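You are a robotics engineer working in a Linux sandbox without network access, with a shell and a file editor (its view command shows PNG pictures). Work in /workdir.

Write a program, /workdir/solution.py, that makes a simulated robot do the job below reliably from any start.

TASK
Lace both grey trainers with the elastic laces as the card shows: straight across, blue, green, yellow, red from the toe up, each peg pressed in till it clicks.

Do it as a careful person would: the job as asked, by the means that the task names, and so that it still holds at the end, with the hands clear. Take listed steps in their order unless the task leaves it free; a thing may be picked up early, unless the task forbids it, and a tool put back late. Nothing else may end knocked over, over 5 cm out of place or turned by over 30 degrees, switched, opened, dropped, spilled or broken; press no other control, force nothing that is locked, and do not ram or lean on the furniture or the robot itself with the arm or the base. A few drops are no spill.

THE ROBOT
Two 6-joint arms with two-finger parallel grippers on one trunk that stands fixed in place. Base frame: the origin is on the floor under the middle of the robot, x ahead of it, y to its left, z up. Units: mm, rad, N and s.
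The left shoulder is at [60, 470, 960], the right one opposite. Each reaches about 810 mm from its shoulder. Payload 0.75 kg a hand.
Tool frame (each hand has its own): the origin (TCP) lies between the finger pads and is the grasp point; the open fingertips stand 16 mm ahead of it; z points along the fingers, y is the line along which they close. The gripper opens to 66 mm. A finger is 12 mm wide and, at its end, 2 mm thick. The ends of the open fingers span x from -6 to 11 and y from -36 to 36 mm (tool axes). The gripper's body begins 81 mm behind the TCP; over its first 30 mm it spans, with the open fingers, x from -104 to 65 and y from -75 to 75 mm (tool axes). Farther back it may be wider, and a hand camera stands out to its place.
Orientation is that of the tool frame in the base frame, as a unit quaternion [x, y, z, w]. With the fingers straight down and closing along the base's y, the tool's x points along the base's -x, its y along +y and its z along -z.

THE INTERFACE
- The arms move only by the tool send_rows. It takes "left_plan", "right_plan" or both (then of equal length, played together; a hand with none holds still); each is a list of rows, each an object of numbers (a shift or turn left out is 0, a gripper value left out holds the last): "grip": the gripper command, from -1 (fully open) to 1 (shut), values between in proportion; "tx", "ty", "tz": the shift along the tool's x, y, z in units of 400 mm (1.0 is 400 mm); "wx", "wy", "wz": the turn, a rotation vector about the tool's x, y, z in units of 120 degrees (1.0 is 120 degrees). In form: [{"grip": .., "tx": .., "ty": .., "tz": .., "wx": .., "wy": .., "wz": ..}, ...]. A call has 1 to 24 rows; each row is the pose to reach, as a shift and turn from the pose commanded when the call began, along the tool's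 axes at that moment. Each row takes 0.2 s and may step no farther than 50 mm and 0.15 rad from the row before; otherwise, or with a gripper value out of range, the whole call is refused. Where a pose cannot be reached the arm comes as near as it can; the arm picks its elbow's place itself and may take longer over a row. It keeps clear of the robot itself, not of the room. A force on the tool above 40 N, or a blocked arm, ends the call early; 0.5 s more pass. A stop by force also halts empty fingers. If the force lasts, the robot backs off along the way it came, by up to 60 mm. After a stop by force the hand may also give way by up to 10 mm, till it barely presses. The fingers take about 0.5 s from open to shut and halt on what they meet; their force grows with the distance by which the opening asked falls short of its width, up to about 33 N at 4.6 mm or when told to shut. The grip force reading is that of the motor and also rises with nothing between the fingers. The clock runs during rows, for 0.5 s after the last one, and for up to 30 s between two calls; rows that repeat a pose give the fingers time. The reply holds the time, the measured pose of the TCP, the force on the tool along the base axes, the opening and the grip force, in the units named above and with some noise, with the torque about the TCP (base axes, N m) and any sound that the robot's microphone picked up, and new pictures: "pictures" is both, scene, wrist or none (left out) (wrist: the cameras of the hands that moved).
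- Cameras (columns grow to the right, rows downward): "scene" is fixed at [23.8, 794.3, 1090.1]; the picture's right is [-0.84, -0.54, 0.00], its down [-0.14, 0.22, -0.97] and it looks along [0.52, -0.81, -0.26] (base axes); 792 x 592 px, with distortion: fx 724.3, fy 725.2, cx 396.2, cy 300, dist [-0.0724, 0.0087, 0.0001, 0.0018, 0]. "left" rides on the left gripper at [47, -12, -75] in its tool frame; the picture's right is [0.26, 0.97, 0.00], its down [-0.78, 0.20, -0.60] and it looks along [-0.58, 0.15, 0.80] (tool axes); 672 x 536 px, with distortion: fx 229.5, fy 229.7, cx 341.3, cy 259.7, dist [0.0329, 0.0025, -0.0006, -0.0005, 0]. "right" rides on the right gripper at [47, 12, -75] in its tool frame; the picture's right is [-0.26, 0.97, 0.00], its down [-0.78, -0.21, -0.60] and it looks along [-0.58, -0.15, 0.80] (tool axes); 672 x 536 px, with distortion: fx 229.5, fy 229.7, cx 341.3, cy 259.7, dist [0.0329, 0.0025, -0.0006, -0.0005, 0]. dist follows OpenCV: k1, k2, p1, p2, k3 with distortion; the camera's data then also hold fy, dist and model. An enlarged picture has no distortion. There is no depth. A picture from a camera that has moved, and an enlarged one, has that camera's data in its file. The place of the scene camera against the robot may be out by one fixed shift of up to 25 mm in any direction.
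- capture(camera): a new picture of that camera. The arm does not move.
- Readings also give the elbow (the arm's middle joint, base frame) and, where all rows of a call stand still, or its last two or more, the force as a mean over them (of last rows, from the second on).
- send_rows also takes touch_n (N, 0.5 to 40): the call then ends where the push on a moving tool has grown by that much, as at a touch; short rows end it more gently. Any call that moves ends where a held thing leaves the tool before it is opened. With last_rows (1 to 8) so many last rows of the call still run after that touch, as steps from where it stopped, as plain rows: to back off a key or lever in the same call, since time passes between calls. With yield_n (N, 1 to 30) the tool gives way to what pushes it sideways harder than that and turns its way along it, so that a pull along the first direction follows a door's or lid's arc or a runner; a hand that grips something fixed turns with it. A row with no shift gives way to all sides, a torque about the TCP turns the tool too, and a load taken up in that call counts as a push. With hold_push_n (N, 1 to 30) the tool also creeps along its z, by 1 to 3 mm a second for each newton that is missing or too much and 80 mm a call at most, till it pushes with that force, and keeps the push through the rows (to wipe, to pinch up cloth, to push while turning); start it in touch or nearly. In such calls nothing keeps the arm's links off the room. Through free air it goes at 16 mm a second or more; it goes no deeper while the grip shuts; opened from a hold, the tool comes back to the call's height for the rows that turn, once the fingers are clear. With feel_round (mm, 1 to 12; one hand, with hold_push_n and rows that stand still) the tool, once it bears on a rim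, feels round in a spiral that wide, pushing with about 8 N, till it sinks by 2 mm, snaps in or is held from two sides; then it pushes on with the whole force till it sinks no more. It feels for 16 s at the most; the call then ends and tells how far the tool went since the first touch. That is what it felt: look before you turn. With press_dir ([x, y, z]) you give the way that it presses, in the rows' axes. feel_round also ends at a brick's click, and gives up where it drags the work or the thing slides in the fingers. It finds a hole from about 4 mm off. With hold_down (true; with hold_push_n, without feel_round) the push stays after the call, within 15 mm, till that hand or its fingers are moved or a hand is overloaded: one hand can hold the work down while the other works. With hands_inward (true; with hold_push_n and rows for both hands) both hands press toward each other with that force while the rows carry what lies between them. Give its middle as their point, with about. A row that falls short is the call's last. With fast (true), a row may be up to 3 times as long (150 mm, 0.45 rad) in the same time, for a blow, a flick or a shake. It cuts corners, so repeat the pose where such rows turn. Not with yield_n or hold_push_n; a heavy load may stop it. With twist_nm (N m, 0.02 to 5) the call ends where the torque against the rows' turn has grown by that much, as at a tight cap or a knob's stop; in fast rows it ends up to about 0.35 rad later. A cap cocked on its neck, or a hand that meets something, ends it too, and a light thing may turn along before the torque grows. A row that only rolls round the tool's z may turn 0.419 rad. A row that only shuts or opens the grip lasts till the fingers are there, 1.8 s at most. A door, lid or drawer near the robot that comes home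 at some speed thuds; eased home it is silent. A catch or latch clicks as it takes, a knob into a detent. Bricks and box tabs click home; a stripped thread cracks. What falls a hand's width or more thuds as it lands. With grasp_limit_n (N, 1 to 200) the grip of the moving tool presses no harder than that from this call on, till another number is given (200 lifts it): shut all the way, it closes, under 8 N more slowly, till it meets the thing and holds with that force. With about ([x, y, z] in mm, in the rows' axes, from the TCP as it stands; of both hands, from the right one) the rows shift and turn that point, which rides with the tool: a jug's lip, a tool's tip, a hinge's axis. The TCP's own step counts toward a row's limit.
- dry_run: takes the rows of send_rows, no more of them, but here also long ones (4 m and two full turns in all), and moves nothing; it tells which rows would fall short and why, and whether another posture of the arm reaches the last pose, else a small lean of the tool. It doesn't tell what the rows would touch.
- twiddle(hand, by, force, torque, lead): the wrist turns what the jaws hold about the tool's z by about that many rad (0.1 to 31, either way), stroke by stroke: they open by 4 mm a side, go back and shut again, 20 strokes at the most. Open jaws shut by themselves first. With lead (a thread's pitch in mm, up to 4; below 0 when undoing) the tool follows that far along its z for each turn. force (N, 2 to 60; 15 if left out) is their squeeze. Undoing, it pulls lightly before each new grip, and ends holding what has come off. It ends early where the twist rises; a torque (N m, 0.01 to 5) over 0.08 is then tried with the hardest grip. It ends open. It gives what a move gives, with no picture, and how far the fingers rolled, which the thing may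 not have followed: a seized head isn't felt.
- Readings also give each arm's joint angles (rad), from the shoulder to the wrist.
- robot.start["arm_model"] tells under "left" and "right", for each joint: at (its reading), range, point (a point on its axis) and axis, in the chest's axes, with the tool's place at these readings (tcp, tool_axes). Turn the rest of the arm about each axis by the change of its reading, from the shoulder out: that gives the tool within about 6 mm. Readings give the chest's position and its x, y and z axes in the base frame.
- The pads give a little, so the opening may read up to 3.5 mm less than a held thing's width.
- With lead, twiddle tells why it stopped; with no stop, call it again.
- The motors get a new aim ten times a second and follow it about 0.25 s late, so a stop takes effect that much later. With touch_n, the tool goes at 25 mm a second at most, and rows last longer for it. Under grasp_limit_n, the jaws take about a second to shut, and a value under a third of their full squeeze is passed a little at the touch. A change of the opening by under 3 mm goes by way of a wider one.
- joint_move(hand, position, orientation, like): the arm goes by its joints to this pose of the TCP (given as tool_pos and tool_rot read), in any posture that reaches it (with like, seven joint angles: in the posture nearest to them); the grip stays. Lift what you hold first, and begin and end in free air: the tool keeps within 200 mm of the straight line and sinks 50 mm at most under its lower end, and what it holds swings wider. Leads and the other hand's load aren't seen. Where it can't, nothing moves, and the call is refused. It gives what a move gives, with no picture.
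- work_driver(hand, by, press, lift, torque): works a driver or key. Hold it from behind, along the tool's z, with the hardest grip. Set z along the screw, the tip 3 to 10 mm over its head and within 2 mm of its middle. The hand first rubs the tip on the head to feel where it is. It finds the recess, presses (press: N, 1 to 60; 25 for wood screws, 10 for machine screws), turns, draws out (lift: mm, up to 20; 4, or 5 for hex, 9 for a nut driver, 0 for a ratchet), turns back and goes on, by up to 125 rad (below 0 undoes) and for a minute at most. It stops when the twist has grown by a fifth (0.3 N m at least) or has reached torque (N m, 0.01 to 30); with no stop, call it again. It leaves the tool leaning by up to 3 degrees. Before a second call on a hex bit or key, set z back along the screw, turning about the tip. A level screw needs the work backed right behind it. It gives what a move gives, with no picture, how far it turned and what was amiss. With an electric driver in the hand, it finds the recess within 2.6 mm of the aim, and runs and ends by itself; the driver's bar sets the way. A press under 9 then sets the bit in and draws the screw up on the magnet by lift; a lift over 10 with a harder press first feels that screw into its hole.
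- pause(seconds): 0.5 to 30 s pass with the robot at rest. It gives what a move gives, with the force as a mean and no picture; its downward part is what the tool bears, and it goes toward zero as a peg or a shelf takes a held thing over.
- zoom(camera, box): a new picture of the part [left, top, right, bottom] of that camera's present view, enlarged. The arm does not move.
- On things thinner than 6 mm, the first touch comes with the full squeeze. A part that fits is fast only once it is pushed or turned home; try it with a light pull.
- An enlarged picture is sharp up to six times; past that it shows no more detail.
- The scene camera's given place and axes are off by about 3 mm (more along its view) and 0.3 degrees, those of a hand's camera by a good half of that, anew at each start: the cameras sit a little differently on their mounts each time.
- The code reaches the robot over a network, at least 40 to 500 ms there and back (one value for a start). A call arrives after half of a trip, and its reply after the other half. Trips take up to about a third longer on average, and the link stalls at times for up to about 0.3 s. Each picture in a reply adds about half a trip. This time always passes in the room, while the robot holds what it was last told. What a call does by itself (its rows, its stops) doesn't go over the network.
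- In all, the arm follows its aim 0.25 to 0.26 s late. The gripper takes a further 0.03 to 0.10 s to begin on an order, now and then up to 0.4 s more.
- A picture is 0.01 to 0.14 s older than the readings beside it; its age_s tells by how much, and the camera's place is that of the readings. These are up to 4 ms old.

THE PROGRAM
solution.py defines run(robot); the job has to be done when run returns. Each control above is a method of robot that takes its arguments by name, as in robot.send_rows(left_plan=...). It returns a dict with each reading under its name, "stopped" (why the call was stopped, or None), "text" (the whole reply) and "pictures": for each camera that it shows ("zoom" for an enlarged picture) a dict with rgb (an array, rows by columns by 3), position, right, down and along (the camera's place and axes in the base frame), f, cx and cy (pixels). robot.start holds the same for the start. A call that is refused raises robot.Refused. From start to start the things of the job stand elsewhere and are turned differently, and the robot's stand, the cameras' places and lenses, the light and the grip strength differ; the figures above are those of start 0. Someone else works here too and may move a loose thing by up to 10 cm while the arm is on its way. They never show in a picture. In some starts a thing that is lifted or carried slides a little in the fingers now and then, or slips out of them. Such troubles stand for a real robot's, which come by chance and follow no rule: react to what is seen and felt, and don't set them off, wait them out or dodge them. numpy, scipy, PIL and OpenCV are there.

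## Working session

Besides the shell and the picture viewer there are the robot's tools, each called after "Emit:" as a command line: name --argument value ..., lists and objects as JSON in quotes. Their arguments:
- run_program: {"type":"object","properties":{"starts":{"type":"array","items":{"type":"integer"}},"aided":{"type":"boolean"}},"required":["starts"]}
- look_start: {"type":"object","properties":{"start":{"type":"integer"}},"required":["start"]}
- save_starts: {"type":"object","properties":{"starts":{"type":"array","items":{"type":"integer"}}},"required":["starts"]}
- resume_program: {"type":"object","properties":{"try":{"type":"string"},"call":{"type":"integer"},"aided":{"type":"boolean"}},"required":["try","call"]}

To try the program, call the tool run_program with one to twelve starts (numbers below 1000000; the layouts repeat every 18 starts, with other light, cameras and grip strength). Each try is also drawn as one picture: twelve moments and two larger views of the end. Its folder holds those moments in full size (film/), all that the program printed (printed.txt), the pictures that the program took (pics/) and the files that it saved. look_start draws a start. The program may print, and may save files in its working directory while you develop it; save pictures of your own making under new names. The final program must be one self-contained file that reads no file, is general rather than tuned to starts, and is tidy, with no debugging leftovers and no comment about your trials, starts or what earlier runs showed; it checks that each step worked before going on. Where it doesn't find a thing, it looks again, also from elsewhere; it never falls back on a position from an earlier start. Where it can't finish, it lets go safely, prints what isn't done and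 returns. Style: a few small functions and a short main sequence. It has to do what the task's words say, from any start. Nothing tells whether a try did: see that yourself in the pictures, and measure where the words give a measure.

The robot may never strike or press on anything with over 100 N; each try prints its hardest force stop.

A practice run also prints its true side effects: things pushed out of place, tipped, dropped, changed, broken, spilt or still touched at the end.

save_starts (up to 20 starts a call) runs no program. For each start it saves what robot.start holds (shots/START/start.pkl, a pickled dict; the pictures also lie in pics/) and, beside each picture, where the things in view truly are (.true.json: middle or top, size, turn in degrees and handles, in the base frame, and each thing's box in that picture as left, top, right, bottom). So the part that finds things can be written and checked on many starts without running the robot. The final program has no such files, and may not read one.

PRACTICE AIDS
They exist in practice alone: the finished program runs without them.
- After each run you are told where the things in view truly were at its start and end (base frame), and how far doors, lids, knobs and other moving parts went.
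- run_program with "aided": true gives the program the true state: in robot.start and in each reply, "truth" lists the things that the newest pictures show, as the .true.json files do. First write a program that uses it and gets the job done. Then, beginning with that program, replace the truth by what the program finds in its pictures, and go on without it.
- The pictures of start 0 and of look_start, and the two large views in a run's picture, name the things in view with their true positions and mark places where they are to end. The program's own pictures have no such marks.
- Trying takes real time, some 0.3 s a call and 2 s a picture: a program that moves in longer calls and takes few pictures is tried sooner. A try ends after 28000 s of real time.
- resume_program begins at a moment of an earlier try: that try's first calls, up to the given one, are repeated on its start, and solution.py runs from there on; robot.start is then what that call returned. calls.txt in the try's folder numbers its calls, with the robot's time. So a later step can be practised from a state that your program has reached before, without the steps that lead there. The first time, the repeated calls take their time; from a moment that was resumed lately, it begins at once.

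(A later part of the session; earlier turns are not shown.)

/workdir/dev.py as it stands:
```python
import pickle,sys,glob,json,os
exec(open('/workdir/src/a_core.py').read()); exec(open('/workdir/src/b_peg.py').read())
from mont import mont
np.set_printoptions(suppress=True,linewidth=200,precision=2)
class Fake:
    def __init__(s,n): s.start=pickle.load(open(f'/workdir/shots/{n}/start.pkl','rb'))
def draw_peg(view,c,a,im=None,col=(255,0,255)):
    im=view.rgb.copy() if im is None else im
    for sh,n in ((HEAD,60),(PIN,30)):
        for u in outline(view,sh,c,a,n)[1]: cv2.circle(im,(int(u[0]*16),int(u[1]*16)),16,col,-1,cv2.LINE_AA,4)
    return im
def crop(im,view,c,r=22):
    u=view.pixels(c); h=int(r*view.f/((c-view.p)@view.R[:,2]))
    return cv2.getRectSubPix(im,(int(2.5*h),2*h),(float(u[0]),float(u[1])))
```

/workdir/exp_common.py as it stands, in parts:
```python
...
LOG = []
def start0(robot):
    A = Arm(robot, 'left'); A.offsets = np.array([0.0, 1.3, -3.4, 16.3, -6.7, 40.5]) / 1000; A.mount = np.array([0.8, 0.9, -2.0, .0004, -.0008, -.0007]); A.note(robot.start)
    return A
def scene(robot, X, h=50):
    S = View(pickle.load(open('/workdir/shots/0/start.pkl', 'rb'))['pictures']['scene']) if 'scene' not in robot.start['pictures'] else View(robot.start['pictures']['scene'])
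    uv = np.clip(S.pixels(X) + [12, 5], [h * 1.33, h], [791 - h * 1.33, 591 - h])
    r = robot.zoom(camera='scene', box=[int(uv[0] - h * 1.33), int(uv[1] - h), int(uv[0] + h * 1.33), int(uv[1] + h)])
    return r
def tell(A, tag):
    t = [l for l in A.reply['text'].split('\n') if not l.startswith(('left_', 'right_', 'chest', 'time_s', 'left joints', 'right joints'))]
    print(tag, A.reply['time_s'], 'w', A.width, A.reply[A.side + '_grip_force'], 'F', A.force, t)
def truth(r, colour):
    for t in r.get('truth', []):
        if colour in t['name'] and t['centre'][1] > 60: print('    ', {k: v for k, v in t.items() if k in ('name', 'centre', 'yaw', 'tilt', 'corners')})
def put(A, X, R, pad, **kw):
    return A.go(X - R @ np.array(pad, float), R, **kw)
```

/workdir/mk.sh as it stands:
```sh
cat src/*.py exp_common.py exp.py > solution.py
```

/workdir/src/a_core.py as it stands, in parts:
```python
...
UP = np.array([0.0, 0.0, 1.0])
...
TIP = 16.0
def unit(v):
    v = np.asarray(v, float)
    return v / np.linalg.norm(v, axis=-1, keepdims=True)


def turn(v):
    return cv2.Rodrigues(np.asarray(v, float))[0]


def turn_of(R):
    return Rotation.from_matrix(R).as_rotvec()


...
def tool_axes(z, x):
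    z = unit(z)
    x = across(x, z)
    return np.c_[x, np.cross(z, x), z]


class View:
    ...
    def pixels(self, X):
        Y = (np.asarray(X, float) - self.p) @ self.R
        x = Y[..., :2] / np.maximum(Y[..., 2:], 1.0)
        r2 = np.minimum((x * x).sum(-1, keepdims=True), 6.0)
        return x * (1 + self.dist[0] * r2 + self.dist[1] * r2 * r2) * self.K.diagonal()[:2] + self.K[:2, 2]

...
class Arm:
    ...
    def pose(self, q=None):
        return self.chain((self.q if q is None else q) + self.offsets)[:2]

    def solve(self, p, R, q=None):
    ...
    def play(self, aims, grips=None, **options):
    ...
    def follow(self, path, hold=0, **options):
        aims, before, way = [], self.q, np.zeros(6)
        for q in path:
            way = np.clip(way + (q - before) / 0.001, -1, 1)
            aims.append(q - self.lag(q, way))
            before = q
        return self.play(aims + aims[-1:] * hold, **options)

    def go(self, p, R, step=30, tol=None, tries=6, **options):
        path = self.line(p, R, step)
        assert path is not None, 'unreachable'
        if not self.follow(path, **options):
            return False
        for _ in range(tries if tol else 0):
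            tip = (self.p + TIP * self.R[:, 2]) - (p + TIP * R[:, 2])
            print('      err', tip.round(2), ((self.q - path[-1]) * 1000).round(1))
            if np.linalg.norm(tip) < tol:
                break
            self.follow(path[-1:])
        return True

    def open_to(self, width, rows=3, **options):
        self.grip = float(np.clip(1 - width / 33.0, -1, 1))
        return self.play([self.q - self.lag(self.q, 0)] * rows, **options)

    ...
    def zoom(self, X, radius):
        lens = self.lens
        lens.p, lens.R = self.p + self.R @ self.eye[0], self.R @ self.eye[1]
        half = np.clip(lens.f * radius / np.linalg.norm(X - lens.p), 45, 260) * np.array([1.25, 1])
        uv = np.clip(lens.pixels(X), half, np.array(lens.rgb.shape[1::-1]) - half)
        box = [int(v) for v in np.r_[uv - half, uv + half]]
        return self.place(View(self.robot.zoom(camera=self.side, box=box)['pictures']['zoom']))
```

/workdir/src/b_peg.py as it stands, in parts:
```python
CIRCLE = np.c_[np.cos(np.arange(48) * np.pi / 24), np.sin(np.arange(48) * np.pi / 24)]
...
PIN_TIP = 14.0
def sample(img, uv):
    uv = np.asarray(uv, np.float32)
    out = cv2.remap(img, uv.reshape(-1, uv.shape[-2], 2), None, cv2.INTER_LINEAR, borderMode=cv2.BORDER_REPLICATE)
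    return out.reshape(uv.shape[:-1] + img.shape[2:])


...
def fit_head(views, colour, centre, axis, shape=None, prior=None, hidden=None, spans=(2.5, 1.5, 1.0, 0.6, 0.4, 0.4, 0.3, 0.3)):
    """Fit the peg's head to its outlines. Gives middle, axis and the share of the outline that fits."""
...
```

```bash
cd /workdir
cat > src/c_shoe.py <<'EOF'


# A left shoe's eyelets, pair by pair from the toe (x to the toe, y to its left, z above the floor), and their axes.
EYELETS = np.array([[37.2, 25.6, 810.3], [37.2, -25.7, 810.2], [12.2, 27.5, 815.3], [12.4, -27.3, 815.2],
                    [-12.5, 28.6, 820.2], [-12.0, -28.55, 819.9], [-37.55, 29.75, 824.8], [-36.9, -29.9, 823.8]])
EYELET_AXES = unit([[.32, -.04, .95], [.32, .03, .95], [.22, .12, .97], [.21, -.14, .97],
                    [.26, .2, .945], [.22, -.25, .94], [.19, .36, .91], [.14, -.53, .84]])
HOLE = 2.25


def fit_disc(grey, centre, shape):
    """The ellipse that bounds a dark disc in a lighter ring, or None."""
    radii = np.linspace(0.3, 1.7, 29)
    for _ in range(3):
        spokes = CIRCLE @ shape.T
        profile = sample(grey, centre + radii[:, None] * spokes[:, None])
        dark, light = np.median(profile[:, :4]), np.median(profile[:, 19:27], axis=1)
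        if np.percentile(light, 15) < 1.45 * dark:
            return None
        level = (dark + np.minimum(light, np.median(light))) / 2
        k, j = np.maximum((profile > level[:, None]).argmax(1), 1), np.arange(len(CIRCLE))
        r = radii[k - 1] + 0.05 * np.clip((level - profile[j, k - 1]) / (profile[j, k] - profile[j, k - 1] + 1e-6), 0, 1)
        centre, (a, b), t = cv2.fitEllipse((centre + r[:, None] * spokes).astype(np.float32))
        if not 0.5 < a <= b < 200:
            return None
        centre, shape = np.array(centre), turn(UP * np.radians(t))[:2, :2] * [a / 2, b / 2]
    return (centre, shape) if r.std() < 0.05 + 0.25 / a else None


def dark_discs(rgb, smallest):
    grey = cv2.GaussianBlur(rgb.astype(np.float32).mean(2), (0, 0), 0.6) + 8
    found = []
    for level in np.geomspace(16, 130, 17):
        _, labels, stats, centres = cv2.connectedComponentsWithStats((grey < level).astype(np.uint8), connectivity=4)
        area = stats[:, 4]
        for i in np.flatnonzero((area > 2 * smallest ** 2) & (area < 5000) & (area > 0.4 * stats[:, 2] * stats[:, 3])):
            x, y, w, h = stats[i, :4]
            if i == 0 or any(np.hypot(*(centres[i] - c)) < max(2, min(w, h) / 2) for c, _ in found):
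                continue
            spread, axes = np.linalg.eigh(np.cov(np.argwhere(labels[y:y + h, x:x + w] == i)[:, ::-1].T, bias=True) + np.eye(2) / 12)
            if spread[0] > 0.06 * spread[1] and area[i] > 0.88 * 4 * np.pi * np.sqrt(spread.prod()):
                disc = fit_disc(grey, centres[i], axes * 2 * np.sqrt(spread))
                if disc:
                    found.append(disc)
    return found


class Shoe:
    def __init__(self, sign, p, R):
        order = np.arange(8) ^ (sign < 0)
        self.model, self.model_axes = EYELETS[order] * [1, sign, 1] - [0, 0, 817], EYELET_AXES[order] * [1, sign, 1]
        self.p, self.R = np.array(p, float), R

    def eyelets(self):
        return self.p + self.model @ self.R.T

    def axes(self):
        return self.model_axes @ self.R.T

    def match(self, view, within):
        """The eyelets seen in a picture: their numbers and pixels."""
        scale = view.f / ((self.eyelets() - view.p) @ view.R[:, 2])
        discs = dark_discs(view.rgb, max(1.0, 0.25 * HOLE * scale.min()))
        ks, seen = [], []
        for k, uv in enumerate(view.pixels(self.eyelets())):
            near = [c for c, shape in discs if np.hypot(*(c - uv)) < within * scale[k] and 0.7 < np.linalg.norm(shape, 2) / (HOLE * scale[k]) < 1.45]
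            if len(near) == 1:
                ks.append(k)
                seen.append(near[0])
        return np.array(ks, int), np.array(seen)

    def refit(self, view, within=6.0):
        ks, seen = self.match(view, within)
        if len(ks) == 0:
            return 0
        scale = view.f / ((self.p - view.p) @ view.R[:, 2])

        def misses(x):
            X = self.p + x[:3] + self.model[ks] @ (turn(x[3:]) @ self.R).T
            return np.r_[(view.pixels(X) - seen).ravel() / scale / 0.1, x / [2, 2, 0.7, 0.004, 0.004, 0.02]]
        x = least_squares(misses, np.zeros(6), loss='soft_l1', x_scale=[1, 1, 1, .01, .01, .01]).x
        print('   refit', ks, x[:3], np.degrees(x[3:]))
        self.p, self.R = self.p + x[:3], turn(x[3:]) @ self.R
        return len(ks)
EOF
cat >> src/b_peg.py <<'EOF'


def behind_fingers(width):
    """A test of which points the fingers hide from the hand's camera."""
    def hidden(view, X):
        p, R = view.tool
        x, y, z = np.moveaxis((X[:, None] + unit(view.p - X)[:, None] * np.linspace(0, 60, 61)[:, None] - p) @ R, 2, 0)
        back = TIP + 0.6 - z
        return ((back > 0) & (np.abs(x - 3.6) < 5.6 + 0.36 * back) & (np.abs(y) > width / 2 - 0.5 + 0.02 * back)).any(1)
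    return hidden
EOF
python3 - <<'EOF'
s=open('/workdir/src/a_core.py').read()
s=s.replace('''    def open_to(''','''    def swing(self, q):
        """Go by the joints."""
        for n in range(1, 200):
            path = list(np.linspace(self.q, q, n + 1))
            poses = [self.pose(x) for x in path]
            if all(np.linalg.norm(a[0] - b[0]) < 70 and np.linalg.norm(turn_of(a[1].T @ b[1])) < 0.25 for a, b in zip(poses, poses[1:])):
                return self.follow(path[1:], fast=True)

    def posture(self, p, R):
        z = R[:, 2]
        w = p - 200 * z - self.shoulder
        for q4, q6 in ((0, 0), (0, 2.2), (0, -2.2), (-1, 1), (1, -1)):
            q = self.solve(p, R, np.array([-self.sign * np.arctan2(w[1], w[0]), 0.45, 1.5, q4, 1.1, q6]))
            if q is not None:
                if q[4] < 0:
                    q = q * [1, 1, 1, 1, -1, 1] + [0, 0, 0, np.pi, 0, np.pi]
                q = (q + np.pi) % (2 * np.pi) - np.pi
                if q[2] > 0:
                    return self.solve(p, R, q)

    def open_to(''')
s=s.replace('''            self.follow(path[-1:])
''','''            miss = self.q - path[-1]
            self.trim[(miss > 0).astype(int), range(6)] += 0.5 * np.clip(miss, -0.004, 0.004) * (self.way * miss < 0)
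            self.follow(path[-1:])
''').replace('''        return self.play(aims + aims[-1:] * hold''','''        self.way = way
        return self.play(aims + aims[-1:] * hold''')
open('/workdir/src/a_core.py','w').write(s)
EOF
sed -i "s#exec(open('/workdir/src/b_peg.py').read())#[exec(open(f).read(),globals()) for f in sorted(glob.glob('/workdir/src/*.py'))[1:]]#" dev.py
cat > exp.py <<'EOF'
def in_hand(A, colour, c, a):
    v = A.zoom(A.p + A.R @ c, 25); p, R = v.tool
    c1, a1, q = fit_head([v], colour, p + R @ c, R @ a, hidden=behind_fingers(A.width))
    c, a = R.T @ (c1 - p), R.T @ a1
    print('in hand', c, a, q); LOG.append((v, c1, a1))
    return c, a
def run(robot):
    A = start0(robot); A.grip = 1.0
    c, a = in_hand(A, 'yellow', np.array([3.6, 0, 16]), unit([-np.cos(.66), 0, np.sin(.66)]))
    shoe = Shoe(1, [521.4, 137.6, 816.5], turn(UP * -0.009))
    k = 4; n = shoe.axes()[k]
    R = tool_axes(-n, np.array([1., 0, 0])) @ tool_axes(a, np.array([1., 0, 0])).T
    pad = c + a * PIN_TIP
    A.go(A.p + [0, 0, 70], A.R)
    q = A.posture(shoe.eyelets()[k] + [0, 0, 100] - R @ pad, R); print(A.q, q)
    A.swing(q)
    put(A, shoe.eyelets()[k] + n * 45, R, pad, step=10)
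    v = A.zoom(shoe.p, 55); shoe.refit(v); scene(robot, shoe.p)
    c, a = in_hand(A, 'yellow', c, a); pad = c + a * PIN_TIP
    put(A, shoe.eyelets()[k] + n * 15, R, pad, step=5)
    v = A.zoom(shoe.p, 45); shoe.refit(v); scene(robot, shoe.p)
    put(A, shoe.eyelets()[k] + n * 3, R, pad, step=3, tol=0.5)
    v = A.zoom(shoe.p, 45); shoe.refit(v); scene(robot, shoe.p, 35)
    for d in (-2, -5, -8, -11):
        put(A, shoe.eyelets()[k] + n * d, R, pad, step=1.5)
        e = A.p + A.R @ pad - shoe.eyelets()[k]
        tell(A, 'depth %.1f side %s' % (e @ n, e - n * (e @ n))); truth(scene(robot, shoe.p, 35), 'yellow')
    pickle.dump(LOG, open('log.pkl', 'wb'))
EOF
sed -i "s#    S = View(pickle.load.*#    S = View(dict(rgb=None, position=[23.8, 794.3, 1090.1], right=[-0.8402, -0.5423, 0.0], down=[-0.1413, 0.2189, -0.9655], along=[0.5236, -0.8112, -0.2605], f=724.3, cx=396.2, cy=300.0))#" exp_common.py
sed -i "s#^def start0(robot):#def start0(robot):\n    if 'arm_model' not in robot.start or 'left' not in robot.start['pictures']: print(robot.start.keys()); s0 = pickle.load(open('/workdir/shots/0/start.pkl', 'rb')); now = robot.start; robot.start = s0; A = start0(robot); robot.start = now; A.note(now); return A#" exp_common.py
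sh mk.sh; tail -4 runs/009_start0/calls.txt
```

```text
37 33.9 s zoom
38 37.2 s send_rows
39 37.4 s zoom
40 37.7 s zoom
```

Emit:
resume_program --try "009_start0" --call 38 --aided true

```text
start 0: the program crashed; ended at 63 s after 28 calls; force stops 0; side effects: tie yellow left b is still touched; picture: runs/010_start0/film.png
truly, at the start (base frame, mm): blue elastic lace middle [446.0, 368.0, 744.0]; blue lace peg middle [440.0, 340.0, 746.0], turned 69.0 degrees; blue lace peg middle [458.0, 393.0, 746.0], turned -107.0 degrees; blue elastic lace middle [472.0, -139.0, 747.0]; blue lace peg middle [496.0, -154.0, 746.0], turned 150.0 degrees; blue lace peg middle [445.0, -137.0, 746.0], turned -9.0 degrees; green elastic lace middle [496.0, 265.0, 756.0]; green lace peg middle [512.0, 291.0, 758.0], turned -127.0 degrees; green lace peg middle [473.0, 245.0, 758.0], turned 46.0 degrees; green elastic lace middle [407.0, -194.0, 744.0]; green lace peg middle [419.0, -221.0, 746.0], turned 113.0 degrees; green lace peg middle [411.0, -164.0, 746.0], turned -96.0 degrees; yellow elastic lace middle [385.0, 328.0, 748.0]; yellow lace peg middle [378.0, 360.0, 746.0], turned -65.0 degrees; yellow lace peg middle [396.0, 298.0, 746.0], turned 99.0 degrees; yellow elastic lace middle [554.0, -94.0, 746.0]
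truly, at the end (base frame, mm): blue elastic lace middle [446.0, 368.0, 744.0]; blue lace peg middle [440.0, 340.0, 746.0], turned 69.0 degrees; blue lace peg middle [458.0, 393.0, 746.0], turned -107.0 degrees; blue elastic lace middle [472.0, -139.0, 747.0]; blue lace peg middle [496.0, -154.0, 746.0], turned 150.0 degrees; blue lace peg middle [445.0, -137.0, 746.0], turned -9.0 degrees; green elastic lace middle [496.0, 265.0, 756.0]; green lace peg middle [512.0, 291.0, 758.0], turned -127.0 degrees; green lace peg middle [473.0, 245.0, 758.0], turned 46.0 degrees; green elastic lace middle [407.0, -194.0, 744.0]; green lace peg middle [419.0, -221.0, 746.0], turned 113.0 degrees; green lace peg middle [411.0, -164.0, 746.0], turned -96.0 degrees; yellow elastic lace middle [525.0, 149.0, 826.0]; yellow lace peg middle [544.0, 138.0, 804.0], turned 162.0 degrees; yellow lace peg middle [507.0, 172.0, 829.0], turned -68.0 degrees; yellow elastic lace middle [554.0, -94.0, 746.0]
  0.1  -0.5 -24.7   4.9  19.3]
      err [1.03 0.49 0.16] [ -0.1   0.5  -0.1 -13.7  -3.9  14.3]
      err [ 0.45  0.73 -0.14] [  0.   -0.    1.  -13.6  -2.3  14.3]
      err [0.38 0.78 0.2 ] [  0.   -1.    1.5 -13.6  -2.2  14.3]
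   refit [1 2 3 5] [ 0.12  0.14 -0.29] [ 0.05 -0.06 -0.03]
depth -2.9 side [-0.78  0.25  0.16] 58.0 w 10.7 33.1 F [ 2.4 -0.9  2.9] []
     {'name': 'yellow elastic lace', 'centre': [524.0, 149.0, 829.0], 'corners': [[510.0, 168.0, 837.0], [539.0, 138.0, 813.0], [539.0, 138.0, 813.0], [510.0, 168.0, 837.0]]}
     {'name': 'yellow lace peg', 'centre': [541.0, 140.0, 806.0], 'yaw': 168.0, 'tilt': 66}
     {'name': 'yellow lace peg', 'centre': [506.0, 172.0, 832.0], 'yaw': -68.0, 'tilt': 31}
depth -5.5 side [-0.03  0.99 -0.2 ] 59.4 w 10.7 33.4 F [ 1.  -1.   3.1] []
     {'name': 'yellow elastic lace', 'centre': [524.0, 149.0, 826.0], 'corners': [[510.0, 168.0, 834.0], [540.0, 137.0, 812.0], [540.0, 137.0, 812.0], [510.0, 168.0, 834.0]]}
     {'name': 'yellow lace peg', 'centre': [543.0, 139.0, 805.0], 'yaw': 160.0, 'tilt': 61}
     {'name': 'yellow lace peg', 'centre': [506.0, 173.0, 830.0], 'yaw': -68.0, 'tilt': 31}
depth -5.5 side [ 1.06  0.44 -0.39] 60.8 w 10.7 32.9 F [-0.8  0.7  6.9] []
     {'name': 'yellow elastic lace', 'centre': [525.0, 149.0, 826.0], 'corners': [[511.0, 168.0, 834.0], [541.0, 137.0, 812.0], [541.0, 137.0, 812.0], [511.0, 168.0, 834.0]]}
     {'name': 'yellow lace peg', 'centre': [543.0, 139.0, 805.0], 'yaw': 160.0, 'tilt': 62}
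     {'name': 'yellow lace peg', 'centre': [506.0, 172.0, 830.0], 'yaw': -68.0, 'tilt': 33}
depth -5.7 side [ 2.01  0.24 -0.61] 62.5 w 10.7 32.9 F [0.8 1.5 7.9] []
     {'name': 'yellow elastic lace', 'centre': [525.0, 149.0, 826.0], 'corners': [[511.0, 167.0, 833.0], [541.0, 136.0, 811.0], [541.0, 136.0, 811.0], [511.0, 167.0, 833.0]]}
     {'name': 'yellow lace peg', 'centre': [544.0, 138.0, 804.0], 'yaw': 162.0, 'tilt': 63}
     {'name': 'yellow lace peg', 'centre': [507.0, 172.0, 829.0], 'yaw': -68.0, 'tilt': 35}
Traceback (most recent call last):
  File "solution.py", line 474, in run
    pickle.dump(LOG, open('log.pkl', 'wb'))
    ~~~~~~~~~~~^^^^^^^^^^^^^^^^^^^^^^^^^^^^
_pickle.PicklingError: Can't pickle <class '<run_path>.View'>: import of module '<run_path>' failed
```

```bash
cd /workdir && ls && cat mk.sh && wc -l src/*.py exp_common.py exp.py
```

```text
cam.py
dev.py
exp.py
exp_common.py
eye.py
kin.py
lib0.py
mk.sh
mont.py
pics
runs
shots
solution.py
src
start0
t1.py
t2.py
t3.py
t4.py
t5.py
t6.py
t7.py
v
cat src/*.py exp_common.py exp.py > solution.py
  237 src/a_core.py
  104 src/b_peg.py
   84 src/c_shoe.py
   21 exp_common.py
   28 exp.py
  474 total
```

```bash
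cd /workdir && cat src/a_core.py
```

```text
import numpy as np
import cv2
from scipy.ndimage import map_coordinates
from scipy.optimize import least_squares
from scipy.spatial.transform import Rotation

UP = np.array([0.0, 0.0, 1.0])
DOWN = np.diag([-1.0, 1.0, -1.0])
TIP = 16.0


def unit(v):
    v = np.asarray(v, float)
    return v / np.linalg.norm(v, axis=-1, keepdims=True)


def turn(v):
    return cv2.Rodrigues(np.asarray(v, float))[0]


def turn_of(R):
    return Rotation.from_matrix(R).as_rotvec()


def square(R):
    U, _, V = np.linalg.svd(R)
    return U @ V


def across(v, axis):
    return unit(v - axis * (v @ axis))


def angle(a, b):
    return np.arccos(np.clip(unit(a) @ unit(b), -1, 1))


def tool_axes(z, x):
    z = unit(z)
    x = across(x, z)
    return np.c_[x, np.cross(z, x), z]


class View:
    """A picture with its camera's place."""

    def __init__(self, pic):
        self.rgb = pic['rgb']
        self.p = np.array(pic['position'], float)
        self.R = square(np.array([pic['right'], pic['down'], pic['along']], float).T)
        self.f = pic['f']
        self.K = np.array([[pic['f'], 0, pic['cx']], [0, pic.get('fy', pic['f']), pic['cy']], [0, 0, 1.0]])
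        self.dist = np.array(pic.get('dist', np.zeros(5)), float)

    def pixels(self, X):
        Y = (np.asarray(X, float) - self.p) @ self.R
        x = Y[..., :2] / np.maximum(Y[..., 2:], 1.0)
        r2 = np.minimum((x * x).sum(-1, keepdims=True), 6.0)
        return x * (1 + self.dist[0] * r2 + self.dist[1] * r2 * r2) * self.K.diagonal()[:2] + self.K[:2, 2]

    def rays(self, uv):
        x = cv2.undistortPoints(np.asarray(uv, float).reshape(-1, 1, 2), self.K, self.dist).reshape(-1, 2)
        return unit(np.c_[x, np.ones(len(x))] @ self.R.T)

    def at_height(self, uv, z):
        d = self.rays(uv)
        return self.p + d * ((z - self.p[2]) / d[:, 2])[:, None]


class Arm:
    JOINTS = [0, 1, 3, 4, 5, 6]

    def __init__(self, robot, side):
        self.robot, self.side = robot, side
        self.sign = 1 if side == 'left' else -1
        model, J = robot.start['arm_model'][side], self.JOINTS
        chest = np.round(robot.start['chest position'], -1)
        self.at = np.array(model['at'])[J]
        self.limits = np.array(model['range'])[J]
        self.points = np.array(model['point'])[J] + chest
        self.axes = unit(np.array(model['axis'])[J])
        self.tcp, self.tool = np.array(model['tcp']) + chest, square(np.array(model['tool_axes']).T)
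        self.shoulder = self.points[1]
        self.offsets, self.mount = np.zeros(6), np.zeros(6)
        self.grip, self.aim, self.sounds = -1.0, None, []
        self.trim = np.zeros((2, 6))
        self.note(robot.start)
        view = View(robot.start['pictures'][side])
        p, R = self.chain(self.q)[:2]
        self.lens, self.eye = view, (R.T @ (view.p - p), R.T @ view.R)

    def chain(self, q):
        R, t, axes, points = np.eye(3), np.zeros(3), np.empty((6, 3)), np.empty((6, 3))
        for j in range(6):
            axes[j], points[j] = R @ self.axes[j], R @ self.points[j] + t
            R = R @ turn(self.axes[j] * (q[j] - self.at[j]))
            t = points[j] - R @ self.points[j]
        p = R @ self.tcp + t
        return p, R @ self.tool, np.c_[np.cross(axes, p - points), axes].T

    def pose(self, q=None):
        return self.chain((self.q if q is None else q) + self.offsets)[:2]

    def solve(self, p, R, q=None):
        q = (self.q if q is None else q) + self.offsets
        for _ in range(40):
            at, axes, J = self.chain(q)
            step = np.linalg.solve(J, np.r_[p - at, turn_of(R @ axes.T)])
            size = np.abs(step).max()
            q = q + step * min(1, 0.4 / max(size, 1e-9))
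            if size < 1e-5:
                return q - self.offsets
        return None

    def note(self, reply):
        self.reply = reply
        q = np.array(reply[self.side + '_joint angles'])[self.JOINTS]
        p, _, J = self.chain(q)
        miss = np.array(reply[self.side + '_tool_pos']) - p
        self.q = q + np.linalg.solve(J[:3].T @ J[:3] + np.eye(6) * 330 ** 2, J[:3].T @ miss)
        self.p, self.R = self.pose()
        self.width = reply[self.side + '_grip_width']
        self.force = np.array(reply[self.side + '_contact_force'])
        return reply

    def lag(self, q, way):
        p, R, _ = self.chain(q)
        reach = np.hypot(*(p - 110 * R[:, 2] - self.shoulder)[:2])
        rising = np.array([-2.5, 0.01 * reach, 0, -2, -3, -2]) / 1000 + self.trim[0]
        falling = np.array([2.7, 3.5 + 0.061 * reach, 14, 5, 4, 2]) / 1000 + self.trim[1]
        return (rising + falling) / 2 + way * (rising - falling) / 2

    def jump(self, q):
        p, R, _ = self.chain(q)
        like = list(np.insert(q, 2, 0))
        self.note(self.robot.joint_move(hand=self.side, position=list(p), orientation=list(Rotation.from_matrix(R).as_quat()), like=like))
        self.aim = p, R

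    def play(self, aims, grips=None, **options):
        if self.aim is None:
            self.jump(self.q - self.lag(self.q, 0))
        grips = [self.grip] * len(aims) if grips is None else grips
        for first in range(0, len(aims), 24):
            (p0, R0), rows = self.aim, []
            for q, self.grip in zip(aims[first:first + 24], grips[first:]):
                self.aim = self.chain(q)[:2]
                shift, spin = R0.T @ (self.aim[0] - p0) / 400, turn_of(R0.T @ self.aim[1]) / np.radians(120)
                rows.append(dict(zip(('grip', 'tx', 'ty', 'tz', 'wx', 'wy', 'wz'), map(float, [self.grip, *shift, *spin]))))
            self.last_aim = q
            reply = self.note(self.robot.send_rows(**{self.side + '_plan': rows}, **options))
            if reply['stopped'] or 'out of reach' in reply['text']:
                print('STOP', reply['text'].replace('\n', '; '))
                self.aim = None
                return False
        return True

    def line(self, p, R, step, spin=0.11, start=None):
        q = self.q if start is None else start
        p0, R0 = self.pose(q)
        w = turn_of(R @ R0.T)
        n = int(max(np.linalg.norm(p - p0) / step, np.linalg.norm(w) / spin)) + 1
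        path = []
        for s in np.arange(1, n + 1) / n:
            q = self.solve(p0 + s * (p - p0), turn(s * w) @ R0, q)
            if q is None:
                return None
            path.append(q)
        return path

    def follow(self, path, hold=0, **options):
        aims, before, way = [], self.q, np.zeros(6)
        for q in path:
            way = np.clip(way + (q - before) / 0.001, -1, 1)
            aims.append(q - self.lag(q, way))
            before = q
        self.way = way
        return self.play(aims + aims[-1:] * hold, **options)

    def go(self, p, R, step=30, tol=None, tries=6, **options):
        path = self.line(p, R, step)
        assert path is not None, 'unreachable'
        if not self.follow(path, **options):
            return False
        for _ in range(tries if tol else 0):
            tip = (self.p + TIP * self.R[:, 2]) - (p + TIP * R[:, 2])
            print('      err', tip.round(2), ((self.q - path[-1]) * 1000).round(1))
            if np.linalg.norm(tip) < tol:
                break
            miss = self.q - path[-1]
            self.trim[(miss > 0).astype(int), range(6)] += 0.5 * np.clip(miss, -0.004, 0.004) * (self.way * miss < 0)
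            self.follow(path[-1:])
        return True

    def swing(self, q):
        """Go by the joints."""
        for n in range(1, 200):
            path = list(np.linspace(self.q, q, n + 1))
            poses = [self.pose(x) for x in path]
            if all(np.linalg.norm(a[0] - b[0]) < 70 and np.linalg.norm(turn_of(a[1].T @ b[1])) < 0.25 for a, b in zip(poses, poses[1:])):
                return self.follow(path[1:], fast=True)

    def posture(self, p, R):
        z = R[:, 2]
        w = p - 200 * z - self.shoulder
        for q4, q6 in ((0, 0), (0, 2.2), (0, -2.2), (-1, 1), (1, -1)):
            q = self.solve(p, R, np.array([-self.sign * np.arctan2(w[1], w[0]), 0.45, 1.5, q4, 1.1, q6]))
            if q is not None:
                if q[4] < 0:
                    q = q * [1, 1, 1, 1, -1, 1] + [0, 0, 0, np.pi, 0, np.pi]
                q = (q + np.pi) % (2 * np.pi) - np.pi
                if q[2] > 0:
                    return self.solve(p, R, q)

    def open_to(self, width, rows=3, **options):
        self.grip = float(np.clip(1 - width / 33.0, -1, 1))
        return self.play([self.q - self.lag(self.q, 0)] * rows, **options)

    def place(self, view):
        """Move a hand picture's camera from where it is read to where it truly is."""
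        R = view.R @ self.eye[1].T
        offsets, self.offsets = self.offsets, np.zeros(6)
        view.q = self.solve(view.p - R @ self.eye[0], R)
        self.offsets = offsets
        view.tool = p, R = self.pose(view.q)
        view.p, view.R = p + R @ (self.eye[0] + self.mount[:3]), R @ turn(self.mount[3:]) @ self.eye[1]
        return view

    def look(self):
        return self.place(View(self.robot.capture(camera=self.side)['pictures'][self.side]))

    def zoom(self, X, radius):
        lens = self.lens
        lens.p, lens.R = self.p + self.R @ self.eye[0], self.R @ self.eye[1]
        half = np.clip(lens.f * radius / np.linalg.norm(X - lens.p), 45, 260) * np.array([1.25, 1])
        uv = np.clip(lens.pixels(X), half, np.array(lens.rgb.shape[1::-1]) - half)
        box = [int(v) for v in np.r_[uv - half, uv + half]]
        return self.place(View(self.robot.zoom(camera=self.side, box=box)['pictures']['zoom']))
```

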